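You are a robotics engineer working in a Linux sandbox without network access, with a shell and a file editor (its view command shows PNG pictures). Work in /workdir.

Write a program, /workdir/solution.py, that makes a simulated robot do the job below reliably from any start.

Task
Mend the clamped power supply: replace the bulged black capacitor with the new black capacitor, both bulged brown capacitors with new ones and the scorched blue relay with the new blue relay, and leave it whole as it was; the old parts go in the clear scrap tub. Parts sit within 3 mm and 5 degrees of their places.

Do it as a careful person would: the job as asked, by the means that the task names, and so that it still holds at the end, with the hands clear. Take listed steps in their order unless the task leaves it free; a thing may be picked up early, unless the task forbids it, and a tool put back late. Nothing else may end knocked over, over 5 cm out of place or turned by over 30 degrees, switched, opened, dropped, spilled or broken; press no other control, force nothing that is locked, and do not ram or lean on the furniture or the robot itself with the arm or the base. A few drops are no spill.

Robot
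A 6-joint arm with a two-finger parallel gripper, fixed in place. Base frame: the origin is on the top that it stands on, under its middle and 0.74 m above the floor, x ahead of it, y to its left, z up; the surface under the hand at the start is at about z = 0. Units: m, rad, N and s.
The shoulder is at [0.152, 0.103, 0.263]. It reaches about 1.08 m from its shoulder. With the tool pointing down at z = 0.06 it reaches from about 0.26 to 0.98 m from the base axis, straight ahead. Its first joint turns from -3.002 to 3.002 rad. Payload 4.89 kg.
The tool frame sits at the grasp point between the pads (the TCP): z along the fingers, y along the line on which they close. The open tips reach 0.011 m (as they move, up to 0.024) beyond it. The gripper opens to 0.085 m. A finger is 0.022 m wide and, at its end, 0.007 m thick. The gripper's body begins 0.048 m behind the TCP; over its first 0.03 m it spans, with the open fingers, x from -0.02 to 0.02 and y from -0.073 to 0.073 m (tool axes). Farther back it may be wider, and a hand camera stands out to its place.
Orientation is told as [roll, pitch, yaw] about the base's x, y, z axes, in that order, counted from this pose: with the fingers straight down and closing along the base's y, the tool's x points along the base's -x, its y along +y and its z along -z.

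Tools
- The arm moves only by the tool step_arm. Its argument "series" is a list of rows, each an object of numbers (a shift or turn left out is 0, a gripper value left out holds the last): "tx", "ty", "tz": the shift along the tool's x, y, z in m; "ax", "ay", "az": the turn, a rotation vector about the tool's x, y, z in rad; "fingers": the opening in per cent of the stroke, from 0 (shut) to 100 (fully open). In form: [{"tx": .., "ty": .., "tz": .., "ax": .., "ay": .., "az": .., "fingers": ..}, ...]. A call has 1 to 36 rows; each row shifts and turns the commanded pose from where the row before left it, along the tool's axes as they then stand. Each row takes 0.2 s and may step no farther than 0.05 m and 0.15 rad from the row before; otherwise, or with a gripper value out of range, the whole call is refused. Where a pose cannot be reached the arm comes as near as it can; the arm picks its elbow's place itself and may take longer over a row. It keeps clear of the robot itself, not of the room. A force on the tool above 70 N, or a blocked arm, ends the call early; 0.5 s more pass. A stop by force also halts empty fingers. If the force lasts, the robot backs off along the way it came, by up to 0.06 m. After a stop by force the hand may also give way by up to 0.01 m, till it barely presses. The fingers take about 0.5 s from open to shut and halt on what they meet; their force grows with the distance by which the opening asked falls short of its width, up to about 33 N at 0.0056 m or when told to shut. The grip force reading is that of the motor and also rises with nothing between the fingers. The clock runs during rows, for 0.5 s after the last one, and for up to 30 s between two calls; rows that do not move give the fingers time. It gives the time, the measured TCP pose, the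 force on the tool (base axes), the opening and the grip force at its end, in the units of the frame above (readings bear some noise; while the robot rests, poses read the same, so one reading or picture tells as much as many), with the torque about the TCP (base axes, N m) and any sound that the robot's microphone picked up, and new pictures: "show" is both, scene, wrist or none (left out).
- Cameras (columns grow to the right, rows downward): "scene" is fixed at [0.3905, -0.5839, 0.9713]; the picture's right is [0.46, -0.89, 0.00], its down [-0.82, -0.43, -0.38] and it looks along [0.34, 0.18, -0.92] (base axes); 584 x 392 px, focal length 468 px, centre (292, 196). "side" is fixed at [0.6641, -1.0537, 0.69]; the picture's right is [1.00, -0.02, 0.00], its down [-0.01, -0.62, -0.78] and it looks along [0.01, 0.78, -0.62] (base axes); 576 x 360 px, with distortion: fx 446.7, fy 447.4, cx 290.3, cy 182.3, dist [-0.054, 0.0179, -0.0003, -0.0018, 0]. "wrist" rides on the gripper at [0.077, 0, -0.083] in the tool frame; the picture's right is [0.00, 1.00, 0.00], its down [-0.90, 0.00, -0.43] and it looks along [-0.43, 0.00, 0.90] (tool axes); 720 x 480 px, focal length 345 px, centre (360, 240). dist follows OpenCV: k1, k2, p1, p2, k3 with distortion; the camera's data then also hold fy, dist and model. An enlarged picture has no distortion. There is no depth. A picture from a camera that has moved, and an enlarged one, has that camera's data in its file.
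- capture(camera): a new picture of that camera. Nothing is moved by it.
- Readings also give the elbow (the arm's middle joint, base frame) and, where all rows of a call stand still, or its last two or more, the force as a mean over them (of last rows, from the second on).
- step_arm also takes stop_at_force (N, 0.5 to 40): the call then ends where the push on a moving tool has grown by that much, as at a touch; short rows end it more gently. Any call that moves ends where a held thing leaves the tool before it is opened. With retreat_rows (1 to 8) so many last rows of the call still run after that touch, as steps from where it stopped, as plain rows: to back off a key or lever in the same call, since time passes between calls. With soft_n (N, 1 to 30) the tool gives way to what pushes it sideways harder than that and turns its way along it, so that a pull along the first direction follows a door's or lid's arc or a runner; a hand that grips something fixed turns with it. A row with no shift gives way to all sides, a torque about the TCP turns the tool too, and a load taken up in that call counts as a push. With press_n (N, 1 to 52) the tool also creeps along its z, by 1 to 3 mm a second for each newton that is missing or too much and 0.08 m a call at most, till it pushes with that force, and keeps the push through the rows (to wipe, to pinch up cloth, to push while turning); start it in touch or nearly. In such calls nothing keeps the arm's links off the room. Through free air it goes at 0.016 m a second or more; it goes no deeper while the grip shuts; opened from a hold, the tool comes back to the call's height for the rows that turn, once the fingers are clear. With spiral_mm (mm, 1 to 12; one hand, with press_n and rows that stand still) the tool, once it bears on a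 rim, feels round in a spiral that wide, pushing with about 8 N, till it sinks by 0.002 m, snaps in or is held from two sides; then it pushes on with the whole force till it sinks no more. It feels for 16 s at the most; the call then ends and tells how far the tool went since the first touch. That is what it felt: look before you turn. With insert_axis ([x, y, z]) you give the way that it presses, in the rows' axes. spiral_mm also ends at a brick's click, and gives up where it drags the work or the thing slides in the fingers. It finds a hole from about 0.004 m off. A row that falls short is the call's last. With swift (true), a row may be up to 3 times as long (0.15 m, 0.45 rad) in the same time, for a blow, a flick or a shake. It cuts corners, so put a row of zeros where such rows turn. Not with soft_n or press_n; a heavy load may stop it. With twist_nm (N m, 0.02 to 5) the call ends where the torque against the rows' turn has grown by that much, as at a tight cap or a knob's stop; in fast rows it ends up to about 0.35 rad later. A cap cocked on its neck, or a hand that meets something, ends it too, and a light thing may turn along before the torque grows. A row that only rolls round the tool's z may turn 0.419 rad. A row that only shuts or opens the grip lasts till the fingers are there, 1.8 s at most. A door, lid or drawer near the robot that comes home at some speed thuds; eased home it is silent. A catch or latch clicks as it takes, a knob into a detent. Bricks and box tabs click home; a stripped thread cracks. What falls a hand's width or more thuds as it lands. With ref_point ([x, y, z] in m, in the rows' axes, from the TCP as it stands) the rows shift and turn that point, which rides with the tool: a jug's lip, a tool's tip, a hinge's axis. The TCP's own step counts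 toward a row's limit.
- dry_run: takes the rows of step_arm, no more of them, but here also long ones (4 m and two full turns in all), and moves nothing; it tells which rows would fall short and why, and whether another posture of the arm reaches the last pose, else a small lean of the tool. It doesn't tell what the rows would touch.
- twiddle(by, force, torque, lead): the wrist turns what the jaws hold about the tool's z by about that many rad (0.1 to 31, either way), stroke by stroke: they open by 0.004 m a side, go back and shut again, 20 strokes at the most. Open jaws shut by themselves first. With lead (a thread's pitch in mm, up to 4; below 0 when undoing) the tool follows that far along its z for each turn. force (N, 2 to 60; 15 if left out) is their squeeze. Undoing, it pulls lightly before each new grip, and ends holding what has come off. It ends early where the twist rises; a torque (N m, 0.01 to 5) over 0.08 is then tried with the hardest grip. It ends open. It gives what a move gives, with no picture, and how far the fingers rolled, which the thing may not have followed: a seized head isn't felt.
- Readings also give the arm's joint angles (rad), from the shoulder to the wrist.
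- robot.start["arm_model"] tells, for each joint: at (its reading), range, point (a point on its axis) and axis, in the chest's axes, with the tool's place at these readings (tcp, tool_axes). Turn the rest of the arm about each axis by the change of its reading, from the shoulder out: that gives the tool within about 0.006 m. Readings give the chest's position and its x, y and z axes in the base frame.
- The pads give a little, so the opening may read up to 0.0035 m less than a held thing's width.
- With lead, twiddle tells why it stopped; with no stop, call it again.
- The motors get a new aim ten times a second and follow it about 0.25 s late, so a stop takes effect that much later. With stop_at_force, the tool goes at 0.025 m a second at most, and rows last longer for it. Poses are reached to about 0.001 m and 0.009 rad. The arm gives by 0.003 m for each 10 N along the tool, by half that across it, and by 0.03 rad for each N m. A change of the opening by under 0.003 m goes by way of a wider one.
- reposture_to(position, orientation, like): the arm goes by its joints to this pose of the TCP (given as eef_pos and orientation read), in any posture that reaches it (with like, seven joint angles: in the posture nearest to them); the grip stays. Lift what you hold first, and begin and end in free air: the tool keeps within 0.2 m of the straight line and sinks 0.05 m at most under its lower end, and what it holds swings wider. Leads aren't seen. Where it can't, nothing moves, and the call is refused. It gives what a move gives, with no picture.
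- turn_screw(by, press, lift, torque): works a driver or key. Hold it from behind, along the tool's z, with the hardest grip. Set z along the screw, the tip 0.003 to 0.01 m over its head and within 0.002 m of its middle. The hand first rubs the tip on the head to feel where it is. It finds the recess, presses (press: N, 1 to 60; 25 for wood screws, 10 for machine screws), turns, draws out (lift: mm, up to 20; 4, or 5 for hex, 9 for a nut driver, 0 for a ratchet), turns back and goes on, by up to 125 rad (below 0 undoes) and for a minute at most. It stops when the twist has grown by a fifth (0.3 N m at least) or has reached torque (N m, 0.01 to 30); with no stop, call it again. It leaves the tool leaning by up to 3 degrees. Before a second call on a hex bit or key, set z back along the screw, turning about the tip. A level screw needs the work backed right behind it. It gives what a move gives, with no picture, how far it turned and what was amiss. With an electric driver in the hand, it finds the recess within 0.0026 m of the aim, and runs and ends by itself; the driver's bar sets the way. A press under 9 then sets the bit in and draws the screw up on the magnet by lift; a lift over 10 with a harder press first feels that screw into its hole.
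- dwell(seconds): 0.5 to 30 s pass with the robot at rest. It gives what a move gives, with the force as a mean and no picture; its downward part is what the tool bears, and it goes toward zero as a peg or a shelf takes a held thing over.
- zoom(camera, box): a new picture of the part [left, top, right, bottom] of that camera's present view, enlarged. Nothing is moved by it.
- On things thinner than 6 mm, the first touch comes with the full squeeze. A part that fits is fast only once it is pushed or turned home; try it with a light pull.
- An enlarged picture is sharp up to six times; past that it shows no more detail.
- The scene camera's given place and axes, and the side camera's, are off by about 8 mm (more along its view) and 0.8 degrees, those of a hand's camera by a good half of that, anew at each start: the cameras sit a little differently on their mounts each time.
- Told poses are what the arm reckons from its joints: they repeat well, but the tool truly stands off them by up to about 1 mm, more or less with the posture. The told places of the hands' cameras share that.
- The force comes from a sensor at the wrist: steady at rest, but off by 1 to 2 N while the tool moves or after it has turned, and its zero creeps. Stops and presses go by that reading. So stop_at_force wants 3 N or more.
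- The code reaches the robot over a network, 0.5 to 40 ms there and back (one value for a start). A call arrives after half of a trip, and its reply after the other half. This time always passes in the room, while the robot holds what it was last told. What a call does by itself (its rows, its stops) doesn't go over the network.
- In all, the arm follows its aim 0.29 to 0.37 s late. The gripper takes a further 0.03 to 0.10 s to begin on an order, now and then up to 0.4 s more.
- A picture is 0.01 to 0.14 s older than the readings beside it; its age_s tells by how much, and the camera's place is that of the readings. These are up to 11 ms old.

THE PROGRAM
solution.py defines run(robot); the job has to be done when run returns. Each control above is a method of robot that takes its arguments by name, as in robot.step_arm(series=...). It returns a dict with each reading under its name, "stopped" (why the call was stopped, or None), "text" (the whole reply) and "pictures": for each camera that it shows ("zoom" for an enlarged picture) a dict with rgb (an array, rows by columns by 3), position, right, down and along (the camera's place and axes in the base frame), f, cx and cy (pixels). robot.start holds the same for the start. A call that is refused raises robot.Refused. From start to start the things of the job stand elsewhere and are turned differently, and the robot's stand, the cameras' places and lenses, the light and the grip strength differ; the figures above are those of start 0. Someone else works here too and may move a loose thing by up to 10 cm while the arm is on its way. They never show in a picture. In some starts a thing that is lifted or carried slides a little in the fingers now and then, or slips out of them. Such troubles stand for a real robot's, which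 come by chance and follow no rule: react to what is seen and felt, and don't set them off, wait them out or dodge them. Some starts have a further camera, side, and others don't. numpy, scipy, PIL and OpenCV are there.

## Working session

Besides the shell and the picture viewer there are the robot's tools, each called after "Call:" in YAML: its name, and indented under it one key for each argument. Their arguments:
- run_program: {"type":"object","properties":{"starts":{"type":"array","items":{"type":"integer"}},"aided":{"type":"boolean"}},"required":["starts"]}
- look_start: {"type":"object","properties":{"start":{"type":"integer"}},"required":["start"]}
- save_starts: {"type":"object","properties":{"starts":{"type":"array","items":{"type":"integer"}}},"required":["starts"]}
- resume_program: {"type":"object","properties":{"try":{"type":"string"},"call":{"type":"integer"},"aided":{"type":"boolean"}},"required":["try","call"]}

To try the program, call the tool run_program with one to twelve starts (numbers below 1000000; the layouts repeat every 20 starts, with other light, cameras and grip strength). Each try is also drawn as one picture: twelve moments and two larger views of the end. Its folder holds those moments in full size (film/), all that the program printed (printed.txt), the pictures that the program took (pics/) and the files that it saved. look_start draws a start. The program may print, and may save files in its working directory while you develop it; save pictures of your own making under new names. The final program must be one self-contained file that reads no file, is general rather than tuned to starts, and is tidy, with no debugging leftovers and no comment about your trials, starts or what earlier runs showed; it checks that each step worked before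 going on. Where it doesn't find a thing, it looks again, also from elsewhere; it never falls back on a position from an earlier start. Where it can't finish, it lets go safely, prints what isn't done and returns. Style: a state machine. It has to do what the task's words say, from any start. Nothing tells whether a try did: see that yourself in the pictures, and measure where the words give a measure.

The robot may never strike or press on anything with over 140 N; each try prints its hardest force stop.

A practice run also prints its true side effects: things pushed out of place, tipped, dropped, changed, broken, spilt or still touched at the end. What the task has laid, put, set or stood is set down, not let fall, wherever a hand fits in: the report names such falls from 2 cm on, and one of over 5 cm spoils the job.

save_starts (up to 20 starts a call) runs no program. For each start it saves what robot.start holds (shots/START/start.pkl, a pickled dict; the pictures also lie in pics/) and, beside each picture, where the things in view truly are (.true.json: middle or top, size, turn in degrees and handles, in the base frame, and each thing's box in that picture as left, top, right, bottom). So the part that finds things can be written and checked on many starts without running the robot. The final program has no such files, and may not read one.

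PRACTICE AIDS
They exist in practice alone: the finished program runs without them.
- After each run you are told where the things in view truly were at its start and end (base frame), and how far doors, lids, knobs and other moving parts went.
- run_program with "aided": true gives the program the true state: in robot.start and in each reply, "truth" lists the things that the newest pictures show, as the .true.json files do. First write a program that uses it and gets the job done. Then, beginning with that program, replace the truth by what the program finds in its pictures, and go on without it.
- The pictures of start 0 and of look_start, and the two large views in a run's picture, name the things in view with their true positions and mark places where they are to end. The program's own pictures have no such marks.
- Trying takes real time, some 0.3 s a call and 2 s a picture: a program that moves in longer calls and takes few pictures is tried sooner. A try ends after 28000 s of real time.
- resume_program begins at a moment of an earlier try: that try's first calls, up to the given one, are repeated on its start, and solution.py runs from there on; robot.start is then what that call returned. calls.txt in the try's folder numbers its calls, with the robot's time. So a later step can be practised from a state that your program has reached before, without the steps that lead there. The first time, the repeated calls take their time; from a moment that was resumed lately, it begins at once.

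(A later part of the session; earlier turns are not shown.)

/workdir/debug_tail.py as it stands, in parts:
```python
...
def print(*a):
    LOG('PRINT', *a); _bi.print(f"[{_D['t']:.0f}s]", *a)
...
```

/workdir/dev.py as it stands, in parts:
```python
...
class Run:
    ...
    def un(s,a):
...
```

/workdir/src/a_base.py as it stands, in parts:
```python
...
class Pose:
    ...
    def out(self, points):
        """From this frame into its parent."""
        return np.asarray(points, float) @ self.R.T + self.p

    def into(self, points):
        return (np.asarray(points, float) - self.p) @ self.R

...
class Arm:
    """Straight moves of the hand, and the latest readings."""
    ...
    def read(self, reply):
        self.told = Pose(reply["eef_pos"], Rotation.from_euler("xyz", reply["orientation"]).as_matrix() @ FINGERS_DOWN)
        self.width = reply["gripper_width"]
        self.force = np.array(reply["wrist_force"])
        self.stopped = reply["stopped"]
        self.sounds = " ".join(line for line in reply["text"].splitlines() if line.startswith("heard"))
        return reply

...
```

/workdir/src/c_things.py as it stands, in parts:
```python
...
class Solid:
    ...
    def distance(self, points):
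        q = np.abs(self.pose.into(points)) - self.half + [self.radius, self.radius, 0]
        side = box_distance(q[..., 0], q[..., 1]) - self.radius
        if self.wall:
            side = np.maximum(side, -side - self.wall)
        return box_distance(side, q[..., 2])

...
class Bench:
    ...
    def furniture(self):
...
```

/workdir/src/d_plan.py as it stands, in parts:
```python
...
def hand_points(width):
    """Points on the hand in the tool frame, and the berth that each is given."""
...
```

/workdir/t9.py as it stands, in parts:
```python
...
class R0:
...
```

```bash
cd /workdir && cat src/f_states.py
```

```text
# ---------------------------------------------------------------------------- the state machine

# Turn and lean of the hand, and the camera's place in the station frame in millimetres.
CALIBRATION_VIEWS = [(-1.57, -0.6, 10, -10, 210), (0, -0.7, 40, -10, 240), (0, -0.3, -20, -120, 240),
                     (0, 0, -130, 0, 200), (1.57, -0.3, -110, -50, 230), (1.57, 0.1, 130, -110, 220),
                     (2.7, -0.1, 100, -50, 250)]
SURVEY_STOPS = [(-110, -110), (-60, 160), (160, 130), (380, 130), (370, -110), (150, -110)]
SETBACKS = 16


@dataclass
class Job:
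    """One place on the board, with the part that is to leave it and the part that has been put in."""
    label: str
    seat: Pose
    old: Part
    new: Part = None


class Mender:
    """Each state is a method that does one step, checks it and returns the next state."""

    def __init__(self, robot):
        self.robot, self.arm = robot, Arm(robot)
        self.eye = Eye(robot, self.arm)
        self.bench = self.planner = None
        self.jobs, self.job, self.part, self.grasp, self.hold = [], None, None, None, None
        self.setbacks = self.restagings = 0

    def run(self):
        state = self.locate
        while state:
            try:
                LOG('STATE', state.__name__, self.part and self.part.name)
                state = state()
            except (Trouble, self.robot.Refused) as trouble:
                print(f"{state.__name__}: {trouble}")
                self.setbacks += 1
                if state == self.finish:
                    state = None
                else:
                    state = self.recover if self.setbacks <= SETBACKS else self.finish
        self.report()

    # -- states

    def locate(self):
        """Finds the station roughly, in a fixed camera or else with the camera on the hand."""
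        self.go(self.arm.pose.at_height(max(self.arm.pose.p[2], 0.33)), width=STROKE)
        for view in self.first_views():
            station, score = find_station(view)
            if score > 0.45:
                self.bench = Bench(station)
                self.planner = Planner(self.arm, self.bench)
                return self.calibrate
        raise Trouble("the power supply is not in sight")

    def calibrate(self):
        """Learns the board's exact place, and the camera's mount, from the labels on the board."""
        bench = self.bench
        views = self.look(bench.station.out([0.05, 0.0, 0.0]), UP, 0.33)
        station, score = find_flat(STATION, bench.station, views, 0.05, 4)
        if score < 0.35:
            raise Trouble("the power supply is not where it seemed to be")
        bench.station = station
        labels = station.out(np.c_[LABELS[:, :2] * MM, np.full(len(LABELS), BOARD_Z)])
        views, tools, sightings = [], [], []
        for turn, lean, *place in CALIBRATION_VIEWS:
            axes = hand_axes(station.yaw + turn, lean)
            tool = Pose(station.out(np.array(place) * MM) - axes @ self.eye.mount.p, axes)
            if self.planner.clearance(tool, STROKE, bench.solids()) > 15 * MM:
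                self.travel(tool, rest=2)
                views.append(self.eye.snap(around(labels, 15 * MM)))
                tools.append(self.arm.told)
                sightings.append(read_labels(views[-1], station))
        bench.station = self.eye.calibrate(views, tools, sightings, station)
        for label, kind, x, y in SOCKETS:
            seat = bench.seat(kind, x, y)
            self.jobs.append(Job(label, seat, Part(kind, True, "socket", seat)))
            bench.parts += [self.jobs[-1].old, Part(kind, False, "missing", None)]
        return self.survey

    def survey(self):
        """Looks over the whole bench for the tub, the block, the card and the parts that are missing."""
        bench = self.bench
        stops = bench.station.out(np.c_[SURVEY_STOPS, np.zeros(len(SURVEY_STOPS))] * MM)
        stops = stops + self.setbacks * 0.015 * unit(rot_z(2.4 * self.setbacks)[0]) / (1 + self.setbacks / 4)
        views = [view for stop in stops for view in self.look(stop, UP, 0.3, centred=2.0)]
        bench.place_tub(self.find_furniture(TUB, bench.tub, (250, 163), views))
        bench.block = self.find_furniture(BLOCK, bench.block, (250, 18), views)
        card = bench.card or self.find_furniture(CARD, None, (100, 300), views, 0.085)
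        bench.card = card if card and bench.station.into(card.p)[1] > 0.22 else None
        places = odd_places(views, bench)
        LOG('places', [np.round(bench.station.into(p)[:2] * 1e3).tolist() for p in places])
        for part in self.parts("loose"):
            if not places or part.kind.solid(part.pose).distance(np.array(places) + 0.012 * UP).min() > 4 * MM:
                part.where = "missing"
        bench.strangers = []
        least = 0.4 if any(part.searches for part in self.parts("missing")) else 0.48
        for place in places[:14]:
            if gaps(self.known_solids(), place + 0.012 * UP) > 6 * MM:
                if not (self.parts("missing") and self.identify(place, 14 * MM, least)):
                    bench.strangers.append(Solid(Pose(place), [0.015, 0.015, 0.04], 0.015))
        for part in self.parts("missing"):
            part.searches += 1
        return self.comb if any(part.searches in (2, 4) for part in self.parts("missing")) else self.choose

    def comb(self):
        """Looks closely at the board, the tub and the block for a part that is not on the open bench."""
        bench = self.bench
        tiles = [bench.station.out(grid(np.arange(-85, 110, 45), [-10, 38, 86], [0]) * MM)]
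        tiles += [frame.out(grid([-45, 0, 45], [-23, 23], [0]) * MM) for frame in (bench.tub, bench.block) if frame]
        tiles += [bench.station.out(grid([-135, 150], [-10, 38, 86], [0]) * MM)]
        last_seen = [part.middle for part in self.parts("missing") if part.pose] or [bench.station.out([0.25, 0, 0])]
        for tile in sorted(np.vstack(tiles), key=lambda tile: np.linalg.norm(tile - last_seen[0])):
            self.identify(bench.ground(tile[None])[0], 26 * MM, SEEN)
            if not self.parts("missing"):
                return self.choose
        for part in self.parts("missing"):
            if part.old and part.pose and bench.in_tub(part.middle):
                part.where = "tub"
        return self.choose

    def choose(self):
        """Picks the next part to move, in the order of the task."""
        if any(part.searches < 4 for part in self.parts("missing")):
            return self.survey
        for self.job in self.jobs:
            kind = self.job.old.kind
            strays = [part for part in self.parts("loose") if part.old]
            spares = [part for part in self.parts("loose") if not part.old and part.kind is kind]
            if strays:
                self.part = strays[0]
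            elif self.job.new or not spares:
                continue
            elif self.job.old.where == "socket":
                self.part = self.job.old
            else:
                self.part = self.part if self.part in spares else min(spares, key=self.awkwardness)
            return self.take
        return self.inspect

    def take(self):
        """Grips the chosen part, pulls it free and lifts it."""
        part, seated = self.part, self.part.where == "socket"
        direct = self.hover_over(part)
        if not seated:
            self.sight(part, 12 * MM)
            direct = self.hover_over(part)
        self.arm.move(part.pose @ self.grasp.tool, step=5 * MM, rest=1, stop_at_force=7)
        if self.arm.stopped:
            part.where = part.where if seated else "missing"
            raise Trouble(f"the fingers met something beside the {part.name}")
        if not seated:
            self.centre_on(part)
        planned = part.pose @ self.grasp.tool
        self.arm.grip(0.0)
        if not -5 * MM < self.arm.width - self.grasp.width < 2 * MM:
            part.where = "missing"
            raise Trouble(f"the {part.name} is not between the fingers")
        off = planned.into(self.arm.pose.p) * [1, 0, 1]
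        self.hold, part.where, part.confirmed = self.grasp.tool @ Pose(off), "hand", False
        self.go(self.arm.pose.shifted(14 * MM * UP), step=3.5 * MM)
        LOG('lifted', self.arm.width, self.arm.force, self.arm.sounds)
        return self.scrap if part.old else self.insert if direct else self.restage

    def scrap(self):
        """Sets the old part down on the floor of the tub."""
        part, tried = self.part, []
        for attempt in range(6):
            if self.bench.tub is None:
                self.find_tub()
            pose = self.planner.scrap_place(part, self.hold, self.grasp, tried)
            if pose is None:
                raise Trouble("no place in the tub can be reached")
            tool = pose @ self.hold
            self.travel(tool.shifted(0.06 * UP), rest=2)
            if attempt < 2 and not self.tub_stands():
                self.find_tub()
                continue
            early = self.set_down(tool)
            if early < (9 * MM if attempt < 3 else 0.03):
                self.release("tub")
                if not self.tub_stands():
                    part.where = "missing"
                return self.choose
            tried.append(Solid(Pose(part.middle), [3 * MM, 3 * MM, 0.1]))
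            self.go(tool.shifted(0.06 * UP))
        raise Trouble("the tub does not take the part")

    def restage(self):
        """Sets the new part down in the open, upright if the hold allows, to take it afresh."""
        part = self.part
        self.restagings += 1
        pose = self.planner.stage(part, self.hold, self.grasp.open)
        if pose is None:
            raise Trouble(f"no place to set the {part.name} down")
        self.travel((pose @ self.hold).shifted(0.03 * UP), rest=2)
        if self.sight_held():
            pose = part.kind.resting(part.kind.levelled(part.pose.R), self.bench.ground(part.middle[None])[0])
            if self.planner.risk(pose @ self.hold, self.grasp.open, self.bench.solids()) is None:
                pose = self.planner.stage(part, self.hold, self.grasp.open) or pose
                self.travel((pose @ self.hold).shifted(0.03 * UP))
            self.go((pose @ self.hold).shifted(0.02 * UP))
        if self.set_down(pose @ self.hold) > 9 * MM:
            self.bench.strangers.append(part.kind.solid(pose))
            raise Trouble("something lies where the part was to stand")
        self.release("loose")
        part.pose = part.kind.resting(pose.R, self.bench.ground(part.middle[None])[0])
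        if self.restagings > 12:
            return self.finish
        return self.choose

    def insert(self):
        """Feels the new part's pins into its socket and presses it home."""
        part, job = self.part, self.job
        for _ in range(3):
            self.travel((job.seat @ self.hold).shifted(HOVER * UP), rest=2)
            tool = self.sight_socket() @ self.hold
            if tool.R[2, 2] > -0.88 or self.planner.risk(tool, self.grasp.width + 2 * SNUG, self.bench.solids()) is None:
                return self.restage
            if self.press(tool):
                part.pose, job.new = job.seat, part
                self.release("socket", SNUG)
                if "pop" in self.arm.sounds:
                    job.new, part.where = None, "loose"
                    raise Trouble(f"the {part.name} came loose again")
                return self.check
            self.go(self.arm.pose.shifted(HOVER * UP), step=0.012)
        raise Trouble(f"the {part.name} does not go into {job.label}")

    def check(self):
        """Sees that the part just put in sits in its place."""
        self.verify(self.job, [self.eye.snap(around(self.part.kind.hull(self.part.pose), 8 * MM))])
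        return self.choose

    def inspect(self):
        """Looks at the whole row of new parts once more."""
        done = [job for job in self.jobs if job.new]
        for job in done:
            for view in self.look(job.new.middle, self.bench.station.R @ [-0.3, -0.5, 1], 0.2, 0.03):
                self.verify(job, [view])
        return self.finish if all(job.new for job in done) else self.choose

    def recover(self):
        """Gets the hand clear after a setback, and goes on from what is known."""
        if not self.jobs:
            return self.locate
        if self.hold:
            self.go(self.arm.pose.shifted(0.02 * UP))
            return self.scrap if self.part.old and self.setbacks % 3 else self.restage
        if self.grasp and self.arm.width < self.grasp.open:
            self.arm.grip(self.grasp.open)
        self.rise()
        return self.choose if self.bench.tub and self.setbacks % 3 else self.survey

    def finish(self):
        """Sets down what is still held, and takes the hand clear of the work."""
        if self.hold:
            pose = self.planner.stage(self.part, self.hold, self.grasp.open)
            try:
                if pose:
                    self.travel((pose @ self.hold).shifted(0.03 * UP))
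            finally:
                if self.hold:
                    self.arm.move(self.arm.pose.at_height(0.01), step=3 * MM, stop_at_force=4)
                    self.release("loose")
        self.rise()
        if self.planner:
            self.travel(self.planner.home, STROKE)

    def report(self):
        left = [] if self.jobs else ["the power supply was not found, so nothing was replaced"]
        for job in self.jobs:
            if job.old.where != "tub":
                left.append(f"the {job.old.name} of {job.label} is not in the tub")
            if job.new is None:
                left.append(f"{job.label} has no new {job.old.kind.name}")
        print("Not done: " + "; ".join(left) + "." if left else "The power supply is mended.")

    # -- knowledge

    def parts(self, where):
        return [part for part in self.bench.parts if part.where == where]

    def known_solids(self):
        return [part.kind.solid(part.pose) for part in self.parts("socket") + self.parts("loose")] + [self.planner.foot]

    def awkwardness(self, part):
        grasp, direct = self.planner.grasp(part, self.job.seat)
        return (grasp is None) + (not direct) + np.linalg.norm(part.middle - self.job.seat.p)

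    # -- looking

    def first_views(self):
        """Pictures that may show the station: from the fixed cameras, then from a sweep of the hand."""
        fixed = [name for name in self.robot.start["pictures"] if name != "wrist"]
        for bearing in (None, 0.0, -0.7, 0.7, -1.4, 1.4):
            if bearing is not None:
                place = self.arm.kinematics.foot + rot_z(bearing) @ [0.45, 0, 0]
                self.go(Pose(place, hand_axes(bearing)).at_height(0.38), rest=2)
            yield self.eye.snap()
            for name in fixed:
                height, width = self.robot.start["pictures"][name]["rgb"].shape[:2]
                yield View(self.robot.zoom(camera=name, box=[0, 0, width, height])["pictures"]["zoom"])

    def look(self, target, toward, distance, size=None, centred=0.3):
        """Takes the camera to where it sees `target`; the picture is enlarged to `size` around it."""
        width = self.arm.width if self.hold else STROKE
        tool = self.planner.viewpoint(target, toward, distance, self.eye.mount, width, self.load(), centred)
        if tool is None:
            return []
        self.travel(tool, None if self.hold else STROKE, rest=2)
        return [self.snap_past_load(None if size is None else around(target, size))]

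    def look_twice(self, target, slant, size):
        """Close views of `target` from two opposite sides."""
        views = self.look(target, UP + slant, 0.2, size) + self.look(target, UP - slant, 0.2, size)
        for view in views:
            hide_foreground(view, target, self.bench.solids())
        return views

    def snap_past_load(self, points=None):
        view = self.eye.snap(points)
        if self.hold:
            view.hide(around(self.part.kind.hull(self.part.pose), 2 * MM))
        return view

    def find_furniture(self, shape, last, usual, views, span=0.17):
        """The pose of the tub, the block or the card; it is sought widely if it is not where it was."""
        for guess, reach, turn in ((last, 0.012, 4), (self.bench.station @ Pose([*np.array(usual) * MM, 0]), span, 32)):
            if guess:
                pose, score = find_flat(shape, guess, views, reach, turn)
                LOG('furniture', usual, np.round(self.bench.station.into(pose.p) * 1e3), round(np.degrees(pose.yaw - self.bench.station.yaw)), round(score, 2))
                if score > (0.58 if guess is last else 0.38):
                    return pose
        return None

    def find_tub(self):
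        bench = self.bench
        views = [view for stop in ([0.2, 0.14, 0], [0.33, 0.12, 0]) for view in self.look(bench.station.out(stop), UP, 0.33)]
        bench.place_tub(self.find_furniture(TUB, bench.tub, (250, 163), views))
        if bench.tub is None:
            raise Trouble("the tub is not in sight")

    def tub_stands(self):
        """Whether the tub is still where it was last seen."""
        pose, score = find_flat(TUB, self.bench.tub, [self.snap_past_load()], 9 * MM, 3)
        off = np.linalg.norm(pose.p - self.bench.tub.p)
        LOG('tub', round(score, 2), round(off * 1e3, 1))
        return score > 0.4 and off < 5 * MM

    def identify(self, place, span, least):
        """Looks closely at a place, and notes the missing part that rests there, if one does."""
        bench, middle, size = self.bench, place + 0.018 * UP, span + 0.025
        kinds = list(dict.fromkeys(part.kind for part in self.parts("missing")))
        side = rot_z(self.arm.kinematics.bearing(place))[:, 1]
        side = side * np.sign(side @ (self.arm.pose.p - place) + 1e-9)
        views = self.look_twice(middle, 0.35 * side, size)
        found = recognise(views, place, span, kinds, bench) if views else None
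        if found and found[1].R[2, 2] < 0.9:
            kind, pose = found
            along = pose.R[:, 2] if abs(pose.R[2, 2]) < 0.9 else np.cross(side, UP)
            views += self.look_twice(kind.middle(pose), 0.9 * along, 0.035)
            found = recognise(views, bench.ground(kind.middle(pose)[None])[0], 6 * MM, kinds, bench)
        if not found or found[0].whole.score(found[1], views, give=GIVE) < least:
            return False
        return self.note(*found, spoilt(*found, views))

    def note(self, kind, pose, old):
        """Enters a part that has been found as the missing one that it is."""
        matches = [part for part in self.parts("missing") if part.kind is kind]
        part = min(matches, key=lambda part: part.old != old)
        if self.bench.in_tub(kind.middle(pose)) and old not in (None, part.old):
            return False
        part.confirmed = part.pose is not None and np.linalg.norm(kind.middle(pose) - part.middle) < 3 * MM
        part.pose, part.searches = pose, 0
        part.where = "tub" if part.old and self.bench.in_tub(part.middle) else "loose"
        LOG('found', part.name, part.where, part)
        return True

    def sight(self, part, span):
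        """Measures a loose part from where the hand is."""
        view = self.eye.snap(around(part.kind.hull(part.pose), span))
        hide_foreground(view, part.middle, self.bench.solids(without=part))
        pose = follow(part.kind, part.pose, view, span, self.bench)
        if pose is None and not part.confirmed:
            part.where = "missing"
            raise Trouble(f"the {part.name} is not seen where it was")
        part.pose = pose or part.pose
        LOG('sighted', part)

    def sight_held(self, view=None):
        """Measures how the part sits in the fingers; returns whether it could be seen."""
        part, tool = self.part, self.arm.pose
        view = view or self.eye.snap(around(part.kind.hull(part.pose), 8 * MM))
        pose = follow_held(part.kind, self.arm.pose @ self.hold.inv(), view, self.arm.pose.R)
        if pose:
            part.pose, self.hold = pose, pose.inv() @ self.arm.pose
            LOG('held', part)
        return pose is not None

    def sight_socket(self):
        """Measures the held part and its socket in one picture, and returns the seat as it is seen."""
        kind, seat = self.part.kind, self.job.seat
        socket = seat.shifted(-kind.height * UP)
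        view = self.eye.snap(np.vstack([around(kind.hull(self.part.pose), 6 * MM), around(socket.p, 12 * MM)]))
        self.sight_held(view)
        view.hide(around(kind.hull(self.part.pose), MM))
        seen = kind.socket.fit(socket, [view], [MM, MM, 1e-5, 1e-4, 1e-4, 0.002], [MM, 0.6 * MM, 0.4 * MM])
        LOG('socket', socket.into(seen.p) * 1e3, round(kind.socket.score(seen, [view]), 2), kind.socket.evidence(seen, [view]))
        return seen.shifted(kind.height * UP) if kind.socket.evidence(seen, [view]) > 5 else seat

    def verify(self, job, views):
        """Takes a part for loose again if the pictures show that it does not sit in its place."""
        part, kind = job.new, job.new.kind
        pose = polish(kind, job.seat, views, [3 * MM, 3 * MM, 3 * MM, 0.05, 0.05, 0.2])
        off = np.linalg.norm(kind.hull(pose) - kind.hull(job.seat), axis=1).max()
        LOG('verify', job.label, job.seat.into(pose.p) * 1e3, np.degrees(vec_of(job.seat.R.T @ pose.R)), round(kind.whole.score(pose, views), 2))
        if kind.whole.score(pose, views) < 0.35:
            job.new, part.where = None, "missing"
        elif off > 2.5 * MM:
            job.new, part.where, part.pose = None, "loose", pose

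    # -- moving

    def load(self):
        """The outline of what the hand holds, in the tool frame."""
        return self.part.kind.hull(self.hold.inv()) if self.hold else None

    def go(self, *goals, **options):
        """A move that should meet nothing."""
        self.arm.move(*goals, **options)
        self.feel_load()
        if self.arm.stopped:
            raise Trouble(f"the hand was stopped: {self.arm.stopped}")
        if np.linalg.norm(self.arm.pose.p - goals[-1].p) > 8 * MM:
            raise Trouble("the hand fell short")

    def feel_load(self):
        """Follows the held part, and notices if it has left the fingers."""
        if self.hold:
            self.part.pose = self.arm.pose @ self.hold.inv()
            if self.arm.width < self.grasp.width - 6 * MM or "left the tool" in (self.arm.stopped or ""):
                self.hold, self.part.where = None, "missing"
                raise Trouble(f"the {self.part.name} slipped out")

    def travel(self, goal, width=None, rest=0):
        path = self.planner.route(goal, max(width or 0, self.arm.width), self.bench.solids(), self.load())
        self.go(*path, width=width, rest=rest)

    def rise(self):
        if self.arm.pose.p[2] < 0.11:
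            self.arm.move(self.arm.pose.at_height(0.11), step=0.02)

    def hover_over(self, part):
        """Chooses the grasp and goes above it; returns whether the part can go straight into its socket."""
        grasp, direct = self.planner.grasp(part, self.job.seat)
        if grasp is None:
            part.where = "missing" if part.where == "loose" else part.where
            raise Trouble(f"the fingers cannot get at the {part.name}")
        self.grasp = grasp
        LOG('grasp', round(grasp.width * 1e3), round(grasp.play * 1e3), round(np.degrees(grasp.lean)), direct, grasp.tool.p * 1e3)
        self.travel((part.pose @ grasp.tool).shifted(HOVER * UP), grasp.open, rest=2)
        return direct

    def centre_on(self, part):
        """With the fingers beside the part, makes sure that it is still there and centres on it."""
        before = part.pose
        self.sight(part, 4 * MM)
        shift = part.middle - part.kind.middle(before)
        LOG('centre', shift * 1e3)
        if np.linalg.norm(shift) > 3.5 * MM:
            raise Trouble(f"the {part.name} has moved")
        tool = before @ self.grasp.tool
        tool = tool.shifted(tool.R[:, 1] * (shift @ tool.R[:, 1]))
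        self.grasp.tool = part.pose.inv() @ tool
        if np.linalg.norm(tool.p - self.arm.pose.p) > 0.5 * MM:
            self.go(tool)

    def set_down(self, tool, beyond=9 * MM):
        """Lowers the held part until it touches; returns how far above `tool` that was."""
        self.arm.move(tool.shifted(8 * MM * UP), step=4 * MM, stop_at_force=5)
        self.feel_load()
        if not self.arm.stopped:
            self.arm.move(tool.shifted(-beyond * UP), step=1.2 * MM, stop_at_force=4)
            self.feel_load()
        LOG('set down', (self.arm.pose.p - tool.p) * 1e3, self.arm.force, bool(self.arm.stopped))
        return self.arm.pose.p[2] - tool.p[2]

    def release(self, where, play=None):
        """Opens the fingers a little, and lifts them off the part."""
        self.part.where, self.hold = where, None
        self.arm.grip(self.grasp.width + 2 * (play or (SNUG if where == "tub" else self.grasp.play)))
        self.go(self.arm.pose.shifted(HOVER * UP), step=0.012, rest=2)

    def press(self, tool):
        """Feels for the holes and presses the part home at the pose `tool`; returns whether it went in."""
        arm = self.arm
        self.go(tool.at_height(arm.pose.p[2]))
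        height = self.set_down(tool.shifted(5 * MM * UP), 2 * MM) + 5 * MM
        if height > 10 * MM:
            return False
        clicked = "snap" in arm.sounds
        search = {} if clicked else {"spiral_mm": 3.5}
        arm.send([{"tz": 0.0}] * 3, press_n=15, insert_axis=(-arm.pose.R[2]).tolist(), **search)
        self.feel_load()
        LOG('press', (arm.pose.p - tool.p) * 1e3, arm.force, arm.sounds, bool(arm.stopped))
        home = clicked or "snap" in arm.sounds or arm.pose.p[2] - tool.p[2] < 1.5 * MM and arm.stopped
        if np.linalg.norm(arm.force) > 5:
            arm.send([{"tz": 0.0}] * 5, soft_n=2)
            LOG('eased', (arm.pose.p - tool.p) * 1e3, arm.force, arm.sounds)
        return home and "pop" not in arm.sounds


def run(robot):
    Mender(robot).run()
```

```bash
cd /workdir && cat debug_tail.py flag.py ed.py lg.sh; ls runs | tail -30
```

```text
import pickle as _pk, time as _time, traceback as _tb, builtins as _bi
np.set_printoptions(suppress=True, precision=2, linewidth=200)
_D = dict(lines=[], calls=[], truth={}, m=None, t=0, npic=0, all=[])
def _fmt(a):
    if isinstance(a, Part):
        m = _D['m']; S = m.bench.station
        out = f"{np.round(S.into(a.middle)*1e3,1)} ax{np.round(a.pose.R[:,2]@S.R,3).tolist()} yaw{np.degrees(wrap(a.pose.yaw-S.yaw)):.1f}"
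        c = a.pose.out(-a.kind.length/2*UP)
        T = [t for t in _D['all'] if 'centre' in t and a.kind.name in t['name']]
        if T:
            t = min(T, key=lambda t: np.linalg.norm(t['centre']-c))
            out += f" TRUE {t['name'][:4]} d{np.round((c-t['centre'])*1e3,1)} dyaw{np.degrees(wrap(a.pose.yaw-np.radians(t['yaw']))):.1f} tilt{t['tilt']}"
        return out
    return str(a)
def LOG(*a):
    _D['lines'].append(f"[{_D['t']:.0f}s c{len(_D['calls'])} p{_D['npic']}] " + ' '.join(map(_fmt, a)))
def print(*a):
    LOG('PRINT', *a); _bi.print(f"[{_D['t']:.0f}s]", *a)
class _Spy:
    def __init__(s, robot): s.r = robot; s.start = robot.start; s.Refused = robot.Refused
    def __getattr__(s, name):
        def call(**k):
            o = getattr(s.r, name)(**k)
            rec = dict(o); rec['pictures'] = {c: {**p, 'rgb': cv2.imencode('.png', np.ascontiguousarray(p['rgb']))[1]} for c, p in (o.get('pictures') or {}).items()}
            _D['npic'] += len(rec['pictures']); _D['t'] = o.get('time_s', _D['t'])
            if o.get('truth'): _D['all'] = o['truth']
            _D['calls'].append((name, k, rec))
            if 'heard' in o['text']: LOG('heard', [l for l in o['text'].split('\n') if 'heard' in l])
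            if o.get('stopped') and 'as much as was asked' not in o['stopped']: LOG('stopped', o['stopped'][:150])
            return o
        return call
_rec = []
def _wrap(name):
    f = globals()[name]
    def g(*a, **k):
        r = f(*a, **k)
        _rec.append((name, len(_D['calls']), _pack(a), _pack(r)))
        return r
    globals()[name] = g
def _pack(a):
    if isinstance(a, View): return ('V', a.index, a.pose.p, a.pose.R, cv2.imencode('.png', a.mask.astype(np.uint8))[1])
    if isinstance(a, Pose): return ('P', a.p, a.R)
    if isinstance(a, Kind): return ('K', a.name)
    if isinstance(a, Shape): return ('S', [k for k, v in globals().items() if v is a][0])
    if isinstance(a, Bench): return ('B', _pack([a.station, a.tub, a.block, a.card]), [(p.kind.name, p.old, p.where, _pack(p.pose)) for p in a.parts])
    if isinstance(a, (list, tuple)): return [_pack(x) for x in a]
    return a
_init = View.__init__
def _vinit(self, *a, **k):
    _init(self, *a, **k); self.index = len(_D['calls']) - 1
View.__init__ = _vinit
for _n in ('recognise', 'follow', 'follow_held', 'odd_places', 'find_flat', 'solve_mount'): _wrap(_n)
def run(robot):
    t0 = _time.time()
    m = _D['m'] = Mender(_Spy(robot))
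    try:
        m.run()
    except Exception:
        print(_tb.format_exc()[-900:])
    _bi.print('robot s', _D['t'], 'calls', len(_D['calls']), 'pics', _D['npic'], 'cpu', round(_time.process_time()), 'real', round(_time.time() - t0))
    open('log.txt', 'w').write('\n'.join(_D['lines']) + '\n')
    _pk.dump(dict(calls=_D['calls'], rec=_rec, start=dict(robot.start), corr=_pack(m.eye.correction), mount=_pack(m.eye.mount), bench=m.bench and _pack(m.bench)), open('data.pkl', 'wb'))
import sys,re,glob,os
import numpy as np
def nums(s): return [float(x) for x in re.findall(r'-?\d+\.?\d*(?:e-?\d+)?',s)]
for d in sorted(sum([glob.glob(f'/workdir/runs/{a}*') for a in sys.argv[1:]],[])):
    if not os.path.exists(d+'/log.txt'): continue
    out=[]; t0=0
    for l in open(d+'/log.txt'):
        m=re.match(r'\[(\d+)s c(\d+) p\d+\] (.*)',l)
        if not m: continue
        t,c,s=int(m[1]),m[2],m[3]; bad=False
        if s.startswith('set down'): n=nums(s); bad=abs(n[2])>3.3; t0=t
        elif s.startswith('press'): n=nums(s); bad='snap' not in s or t-t0>7 or np.hypot(n[0],n[1])>1.2 or np.linalg.norm(n[3:6])>5; s+=f' dt{t-t0}'
        elif s.startswith('eased'): bad=True
        elif s.startswith('verify'): n=nums(s.split(' ',2)[2]); bad=np.hypot(n[0],n[1])>1.2 or abs(n[2]-0.5)>1.1 or n[6]<0.6
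        elif s.startswith('socket'): n=nums(s); bad=np.hypot(n[0],n[1])>1.3 or n[3]<0.6
        elif s.startswith('centre'): bad=np.linalg.norm(nums(s))>1.5
        elif s.startswith('tub '): n=nums(s); bad=n[0]<0.48 or n[1]>3
        elif s.startswith('follow'): n=nums(s); bad=max(n[:2])<0.5 and n[2]>0.25
        elif s.startswith('held') and 'TRUE' in s: n=nums(s.split('TRUE')[1]); bad=np.linalg.norm(n[:3])>2.2 or (abs(n[3])>2.5 and n[4]<45)
        elif s.startswith('found') and 'TRUE' in s: n=nums(s.split('TRUE')[1]); bad=np.linalg.norm(n[:3])>2.2
        elif s.startswith('PRINT'): bad='mended' not in s
        elif s.startswith('heard'): bad=not re.fullmatch(r"heard \['heard: (snap|pop)'\]",s)
        elif s.startswith('stopped'): bad='sank and bears' not in s
        if bad: out.append(f'  c{c} {s[:150]}')
    print(os.path.basename(d)); print('\n'.join(out[:int(os.environ.get("N",12))])) if out else 0
def sub(f,a,b):
    s=open(f).read(); assert s.count(a)==1,(f,a,s.count(a)); open(f,'w').write(s.replace(a,b))
def between(f,a,b,new):
    s=open(f).read(); i=s.index(a); j=s.index(b,i); open(f,'w').write(s[:i]+new+s[j:])
A,B,C,D,Ee,F=['/workdir/src/'+x for x in('a_base.py','b_view.py','c_things.py','d_plan.py','e_sight.py','f_states.py')]
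#!/bin/bash
# lg.sh NNN [pattern to keep]
f=/workdir/runs/$1/log.txt
if [ -n "$2" ]; then grep -E "$2" $f | cut -c1-${3:-190}; else grep -vE ' hyp |inhand|spoilt|STATE c(hoose|heck)|follow |heard|furniture|sighted|lifted' $f | cut -c1-170; fi
012_start10
012_start14
012_start3
012_start7
013_start14
013_start15
013_start18
013_start7
014_start1
014_start11
014_start12
014_start13
014_start15
014_start17
014_start2
014_start4
014_start5
014_start6
014_start8
014_start9
015_start116
015_start119
015_start128
015_start133
015_start147
015_start15
015_start154
015_start170
015_start192
015_start8
```

```bash
cd /workdir && cp -r src src_015 && cat t9.py | head -60; python -m pyflakes --version; python -m flake8 --version; python -m pylint --version
```

```text
from dev import *
K={'black':BLACK_CAP,'brown':BROWN_CAP,'blue':RELAY}
class R0:
    def __init__(s,st): s.start=st
def truth_bench(s):
    T={}
    for f in glob.glob(f'shots/{s}/pics/*.true.json'):
        for t in json.load(open(f))['things']: T[(t['name'],tuple(t.get('centre',t.get('top'))))]=t
    T=list(T.values()); rel=[t for t in T if t['name']=='scorched blue relay'][0]
    S=level(*rel['centre'][:2],0,np.radians(rel['yaw'])); B=Bench(S)
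    t=[t for t in T if t['name']=='tub'][0]; B.tub=level(*t['top'][:2],0,np.radians(t['yaw'])); B.block=S@level(.25,.018,0,0); B.card=S@level(.1,.265,0,0)
    B.parts=[Part(k,True,'socket',B.seat(k,x,y)) for _,k,x,y in SOCKETS]
    for t in T:
        if t['name'].startswith('new') and 'block' not in t['name']:
            k=K[t['name'].split()[1]]; R=rot_z(np.radians(t['yaw']))
            if t['tilt']: R=R@rot_y(-np.pi/2)
            P=k.resting(R,np.r_[t['centre'][:2],0]); 
            if t['tilt']: P=P.shifted(R[:,2]*0.003)
            B.parts.append(Part(k,False,'loose',P))
    return B
if __name__=='__main__':
  for s in [int(a) for a in sys.argv[1:]] or range(20):
    B=truth_bench(s); arm=Arm(R0(pickle.load(open(f'shots/{s}/start.pkl','rb')))); P=Planner(arm,B)
    out=f'{s}: '
    new=sorted([p for p in B.parts if not p.old],key=lambda p:[BLACK_CAP,BROWN_CAP,RELAY].index(p.kind))
    for (n,k,x,y),old,part in zip(SOCKETS,B.parts,new):
        t0=time.time(); seat=B.seat(k,x,y)
        g,_=P.grasp(old,seat); sp=P.scrap_place(old,g.tool,g,[]); out+=f" L{np.degrees(g.lean):.0f}"
        if sp is None: out+=' NOSCRAP'
        else: old.pose=sp; old.where='tub'; out+=f' [{np.round(B.tub.into(old.middle)[:2]*1e3)} {np.degrees(np.arccos(min(1,sp.R[2,2]))):.0f}]'
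        for it in range(4):
            g,d=P.grasp(part,seat)
            if g is None: out+=f' {n} NONE'; break
            gap=P.clearance(part.pose@g.tool,g.open,B.solids(part))
            if d and it==0 and g.lean==0 and gap>0.004 and g.width<0.031 and g.tool.R[1,1]>0.99: out+=f' {n} ok'; break
            out+=f' {n} {"D" if d else "R"}(w{g.width*1e3:.0f} lean{np.degrees(g.lean):.0f} yaw{np.degrees(wrap((part.pose@g.tool).yaw-B.station.yaw)):.0f} gap{gap*1e3:.1f})'
            if d: break
            part.pose=P.stage(part,g.tool,g.open); out+=f'->up{part.pose.R[2,2]:.0f}'
        part.pose=seat; part.where='socket'; out+=f' {time.time()-t0:.0f}s'
    print(out,flush=True)
python3.13: No module named pyflakes
python3.13: No module named flake8
python3.13: No module named pylint
```

```bash
cd /workdir && for d in runs/014_* runs/015_*; do echo -n "$d: "; grep -h "grasp " $d/log.txt | awk '$8=="False" && $7!=0 {printf "%s/%s/%s ", $5,$6,$7}'; echo; done
```

```text
runs/014_start1: 
runs/014_start11: 22/6/45 22/6/45 
runs/014_start12: 
runs/014_start13: 30/6/-45 30/6/-45 22/6/-15 22/6/-15 
runs/014_start15: 30/6/25 30/6/25 
runs/014_start17: 22/6/-25 22/6/-25 
runs/014_start2: 
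runs/014_start4: 
runs/014_start5: 
runs/014_start6: 22/6/45 22/6/45 
runs/014_start8: 
runs/014_start9: 
runs/015_start116: 
runs/015_start119: 
runs/015_start128: 30/6/15 22/6/15 22/6/15 22/6/-35 22/6/-35 16/6/15 
runs/015_start133: 30/6/15 30/6/-45 30/6/-45 22/6/15 22/6/15 22/6/15 22/6/-15 16/6/15 
runs/015_start147: 30/2/35 30/2/35 
runs/015_start15: 30/6/15 30/6/25 30/6/25 22/6/15 22/6/15 16/6/15 
runs/015_start154: 30/6/25 30/6/25 
runs/015_start170: 30/6/15 22/6/15 22/2/35 22/2/35 22/6/15 22/6/35 22/6/35 16/6/15 
runs/015_start192: 30/6/15 22/6/15 22/6/15 16/6/15 
runs/015_start8: 30/6/15 22/6/15 22/6/15 22/6/-35 22/6/-35 16/6/15 
```

```bash
cd /workdir && cat t17.py; cat dev.py | head -70; ./lg.sh 015_start154 | sed -n 1,40p
```

```text
from t9 import *
for run in sys.argv[1:]:
    R=Run(run); s=int(run.split('start')[1])%20
    B=R.un(R.d['bench']); B.card=B.station@level(.1,.265,0,0)
    arm=Arm(R0(R.d['start'])); P=Planner(arm,B)
    seen=set()
    for c,a,r in R.recs('recognise'):
        if r and r[1].R[2,2]<0.5 and len(a[0])==4 and r[0].name not in seen:
            seen.add(r[0].name)
            B2=a[4]; B2.card=B.card; P.bench=B2
            part=Part(r[0],False,'loose',r[1])
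            print(run,part.name,np.round(B2.station.into(part.middle)*1e3),np.round(part.pose.R[:,2]@B2.station.R,2))
            solids=B2.solids(without=part); rows=[]
            for c,g in P.grasps(part):
                t=part.pose@g.tool
                rows.append((P.clearance(t,g.open,solids),c,g,arm.kinematics.reaches(t.shifted(HOVER*UP),0.004)))
            rows.sort(key=lambda r:-r[0])
            for gap,c,g,r in rows[:8]:
                print('  ',round(gap*1e3,1),round(c,2),g.width,g.play,round(np.degrees(g.lean)),r,np.round(g.tool.p*1e3), P.stage(part,g.tool,g.open,3*MM) is not None,P.stage(part,g.tool,g.open) is not None)
            g,d=P.grasp(part,B2.seat(part.kind,0,0))
            print('  chosen',g and (g.width,g.play,round(np.degrees(g.lean)),np.round(g.tool.p*1e3),round(P.clearance(part.pose@g.tool,g.open,solids)*1e3,1)))
import pickle, glob, time, sys, json
import numpy as np, cv2
DEBUG={}
VERB=[0]
def LOG(*a):
    if VERB[0]: print(*a)
BOARD_Z=0.030
for f in sorted(glob.glob('/workdir/src/[a-w]_*.py')): exec(compile(open(f).read(),f,'exec'))
def load(run):
    d=pickle.load(open(f'/workdir/runs/{run}/data.pkl','rb'))
    T=d['start']['truth']; rel=[t for t in T if t['name']=='scorched blue relay'][0]
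    return d['log'],level(rel['centre'][0],rel['centre'][1],0,np.radians(rel['yaw'])),d['start']
def fmask(v):
    m=np.ones((480,720),np.float32)
    for s in (1,-1):
        cv2.fillPoly(m,[np.array([(360-s*x,y) for x,y in [(112,290),(170,290),(290,410),(370,410),(370,490),(160,490),(110,370)]],np.int32)],0)
    v.mask=m; return v
def save(n,rgb): cv2.imwrite(f'/workdir/pics/{n}.png',np.ascontiguousarray(rgb[...,::-1]) if rgb.ndim==3 else rgb)
np.set_printoptions(suppress=True,linewidth=160,precision=4)
def overlay(v,shape,pose,reach=None,k=1,gain=1.0):
    im=cv2.resize(np.clip(v.rgb*gain,0,255).astype(np.uint8),None,fx=k,fy=k,interpolation=cv2.INTER_CUBIC)
    P,A,c,w=shape.trace(pose,v)
    for q,s in zip(v.pixels(P),v.sees(P)): cv2.circle(im,tuple(int(x) for x in np.clip((q+0.5)*k-0.5,-9,9999)*16),16,(0,255,0) if s else (255,0,0),-1,cv2.LINE_AA,4)
    return im
def tile(ims,cols,w=None):
    if w: ims=[cv2.resize(i,(w,w*2//3),interpolation=cv2.INTER_AREA) for i in ims]
    ims=list(ims)
    while len(ims)%cols: ims.append(ims[0]*0)
    return np.vstack([np.hstack(ims[i:i+cols]) for i in range(0,len(ims),cols)])
KINDS={k.name:k for k in (BLACK_CAP,BROWN_CAP,RELAY)}
class Run:
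    def __init__(s,name):
        s.d=pickle.load(open(f'/workdir/runs/{name}/data.pkl','rb')); s.calls=s.d['calls']
    def view(s,i):
        p=dict(list(s.calls[i][2]['pictures'].values())[0]); p['rgb']=cv2.imdecode(p['rgb'],1); return View(p,s.un(s.d['corr']))
    def un(s,a):
        if isinstance(a,tuple) and a:
            if a[0]=='V':
                v=s.view(a[1]); v.pose=Pose(a[2],a[3]); v.mask=cv2.imdecode(a[4],0).astype(np.float32); return v
            if a[0]=='P': return Pose(a[1],a[2])
            if a[0]=='K': return KINDS[a[1]]
            if a[0]=='S': return globals()[a[1]]
            if a[0]=='B':
                st,tub,bl,card=s.un(a[1]); b=Bench(st); b.tub,b.block,b.card=tub,bl,card
                b.parts=[Part(KINDS[k],o,w,s.un(p)) for k,o,w,p in a[2]]; return b
        if isinstance(a,list): return [s.un(x) for x in a]
        return a
    def recs(s,name,call=None):
        for n,c,a,r in s.d['rec']:
            if n==name and (call is None or c==call): yield c,s.un(a),s.un(r)
[0s c0 p0] STATE locate None
[1s c2 p1] STATE calibrate None
[32s c18 p9] calib [3.31 0.02 2.49] [-3.18  0.51 -0.57] 0.16979480055682578 [4, 4, 4, 6, 5, 6, 6]
[32s c18 p9] STATE survey None
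[48s c30 p15] places [[208.0, 84.0], [386.0, 38.0], [240.0, -116.0], [164.0, 12.0]]
[78s c39 p19] found new black capacitor loose [208.7  85.8  14.3] ax[0.083, 0.996, 0.015] yaw-116.2 TRUE new  d[-0.2 -0.2 -0.5] dyaw-111.1 tilt90
[88s c43 p21] found new blue relay loose [385.8  37.1  17. ] ax[-0.0, -0.0, 1.0] yaw103.9 TRUE new  d[ 0.2  0.2 -0.3] dyaw-0.0 tilt0
[95s c47 p23] found new brown capacitor loose [ 236.3 -115.7   20.9] ax[0.0, 0.0, 1.0] yaw-97.7 TRUE new  d[-0.6 -0.5  0.2] dyaw-0.6 tilt0
[101s c51 p25] found new brown capacitor loose [163.1  14.   21. ] ax[-0.0, -0.0, 1.0] yaw-69.0 TRUE new  d[0.1 0.  0.2] dyaw0.1 tilt0
[101s c51 p25] STATE take old black capacitor
[101s c51 p25] grasp 30 6 0 False [ 0.   -0.   -6.62]
[112s c55 p25] STATE scrap old black capacitor
[116s c57 p26] tub 0.58 0.7
[122s c59 p26] set down [ 0.1  -0.41  0.46] [-0.4 -0.3  0.8] True
[125s c62 p27] tub 0.62 0.3
[125s c62 p27] STATE take new black capacitor
[125s c62 p27] grasp 30 6 25 False [ 0.66 17.43 -9.05]
[140s c64 p28] grasp 30 6 25 False [ 0.66 17.43 -9.05]
[150s c67 p29] centre [0. 0. 0.]
[155s c70 p29] STATE restage new black capacitor
[161s c72 p30] held [ 110.1 -130.6   54.2] ax[-0.014, -0.014, 1.0] yaw37.0 TRUE new  d[-0.4  0.1  0.5] dyaw0.0 tilt1
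[166s c75 p30] set down [ 0.64 -0.3   0.13] [-0.2 -0.4  0.6] True
[169s c77 p30] STATE take new black capacitor
[169s c77 p30] grasp 30 6 0 True [ 0.    0.   -6.62]
[172s c79 p31] grasp 30 6 0 True [ 0.01  0.   -6.62]
[177s c82 p32] centre [-0.76  0.16  0.  ]
[180s c85 p32] STATE insert new black capacitor
[183s c87 p33] held [-54.5   9.5  92. ] ax[-0.013, -0.009, 1.0] yaw0.3 TRUE new  d[-1.1  0.4  0.3] dyaw-0.6 tilt1
[183s c87 p33] socket [-0.28  0.08 -0.  ] 0.96 68.91566150189392
[189s c90 p33] set down [ 0.3  -0.01  0.51] [0.4 0.2 0.4] True
[192s c91 p33] stopped stopped in row 3: it sank and bears again, or is held from two sides; the commanded pose is now the measured one
[195s c94 p34] verify C1 [-0.07  0.02  0.33] [ 0.27  0.19 -0.07] 0.9
[195s c94 p34] STATE take old brown capacitor
[195s c94 p34] grasp 22 6 0 False [ 0.   -0.   -0.87]
[203s c98 p34] STATE scrap old brown capacitor
[206s c100 p35] tub 0.72 2.3
[212s c102 p35] set down [-0.46 -0.32  0.12] [-0.1 -0.2  0.4] True
[215s c105 p36] tub 0.68 2.0
[215s c105 p36] STATE take new brown capacitor
[215s c105 p36] grasp 22 6 0 True [-0.    0.    9.13]
```

```bash
cd /workdir && cat > t30.py <<'EOF'
from t9 import *
R=Run('015_start154'); B=R.un(R.d['bench']); arm=Arm(R0(R.d['start']))
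for c in range(63,70):
    name,k,o=R.calls[c]
    arm.read(o); tool=arm.pose
    pts,berth=hand_points(round(arm.width,3)); W=tool.out(pts)
    res=[]
    for i,s in enumerate(B.furniture()):
        d=s.distance(W); j=d.argmin()
        if d[j]<0.009: res.append((i,round(d[j]*1e3,1),np.round(pts[j]*1e3).tolist(),np.round(B.station.into(W[j])*1e3).tolist()))
    print(c,name,np.round(arm.force,1),np.round(o['ft_torque'],2),round(arm.width*1e3,1),round(W[:,2].min()*1e3,1),res)
print(np.round(B.station.into(B.tub.p)*1e3), np.degrees(B.tub.yaw-B.station.yaw), tool.R.T@B.station.R)
EOF
python t30.py; python t17.py 015_start154 015_start15 014_start17
```

```text
015_start154 new black capacitor [209.  86.  14.] [0.08 1.   0.01]
   12.4 0.42 0.03 0.006 0 True [  1.  19. -17.] True True
   12.4 0.62 0.03 0.006 0 True [  1.  19. -17.] True True
   11.9 0.72 0.03 0.0025 0 True [  1.  19. -17.] True True
   11.9 0.92 0.03 0.0025 0 True [  1.  19. -17.] True True
   11.1 1.45 0.03 0.006 -25 True [  1.  20. -20.] True True
   11.1 1.65 0.03 0.006 25 True [  1.  20. -20.] True True
   10.3 1.25 0.03 0.006 -25 True [  1.  20. -27.] True True
   10.3 1.45 0.03 0.006 25 True [  1.  20. -27.] True True
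  chosen (np.float64(0.03), 0.006, 25, array([ 1., 17., -9.]), np.float64(1.7))
015_start15 new black capacitor [-146.    2.   15.] [-0.99 -0.17  0.02]
   13.0 0.62 0.03 0.006 0 True [ -4. -19. -10.] True True
   12.3 0.92 0.03 0.0025 0 True [ -4. -19. -10.] True True
   10.5 1.01 0.03 0.006 -15 True [ -4. -18. -15.] True True
   10.5 1.01 0.03 0.006 15 True [ -4. -18.  -5.] True True
   10.3 0.44 0.03 0.006 0 True [ -3. -16. -10.] True True
   9.6 1.31 0.03 0.0025 15 True [ -4. -18.  -5.] True True
   9.6 1.31 0.03 0.0025 -15 True [ -4. -18. -15.] True True
   9.3 0.74 0.03 0.0025 0 True [ -3. -16. -10.] True True
  chosen (np.float64(0.03), 0.006, 25, array([ -4., -20.,  -8.]), np.float64(2.3))Traceback (most recent call last):
  File "/workdir/t30.py", line 5, in <module>
    arm.read(o); tool=arm.pose
    ~~~~~~~~^^^
  File "/workdir/src/a_base.py", line 180, in read
    self.told = Pose(reply["eef_pos"], Rotation.from_euler("xyz", reply["orientation"]).as_matrix() @ FINGERS_DOWN)
                     ~~~~~^^^^^^^^^^^
KeyError: 'eef_pos'
```

```bash
cd /workdir && sed -i "s/    arm.read(o); tool=arm.pose/    if 'eef_pos' not in o: continue\n    arm.read(o); tool=arm.pose/" t30.py && python t30.py
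```

```text
64 step_arm [0.2 0.4 1.1] [-0.02 -0.08  0.02] 42.3 53.5 []
65 step_arm [-1.8  0.4  4.6] [ 0.12 -0.09  0.1 ] 42.9 10.0 [(19, np.float64(1.3), [11.0, 50.0, -20.0], [262.0, 109.0, 46.0])]
67 step_arm [-0.8 -0.8  5.6] [ 0.21 -0.06  0.07] 42.3 9.1 [(19, np.float64(1.7), [11.0, 50.0, -20.0], [261.0, 108.0, 45.0])]
68 step_arm [-1.4  0.   5. ] [ 0.07 -0.08  0.02] 29.6 7.0 [(19, np.float64(0.7), [11.0, 47.0, -21.0], [259.0, 110.0, 46.0])]
69 step_arm [ 0.   0.1 -0.3] [ 0.   -0.02  0.02] 29.6 19.3 [(19, np.float64(3.8), [11.0, -15.0, -10.0], [196.0, 110.0, 48.0])]
[250. 168.   0.] -2.6586630197727064 [[ 0.0772  0.9015 -0.4259]
 [ 0.9963 -0.0862 -0.0018]
 [-0.0383 -0.4242 -0.9047]]
```

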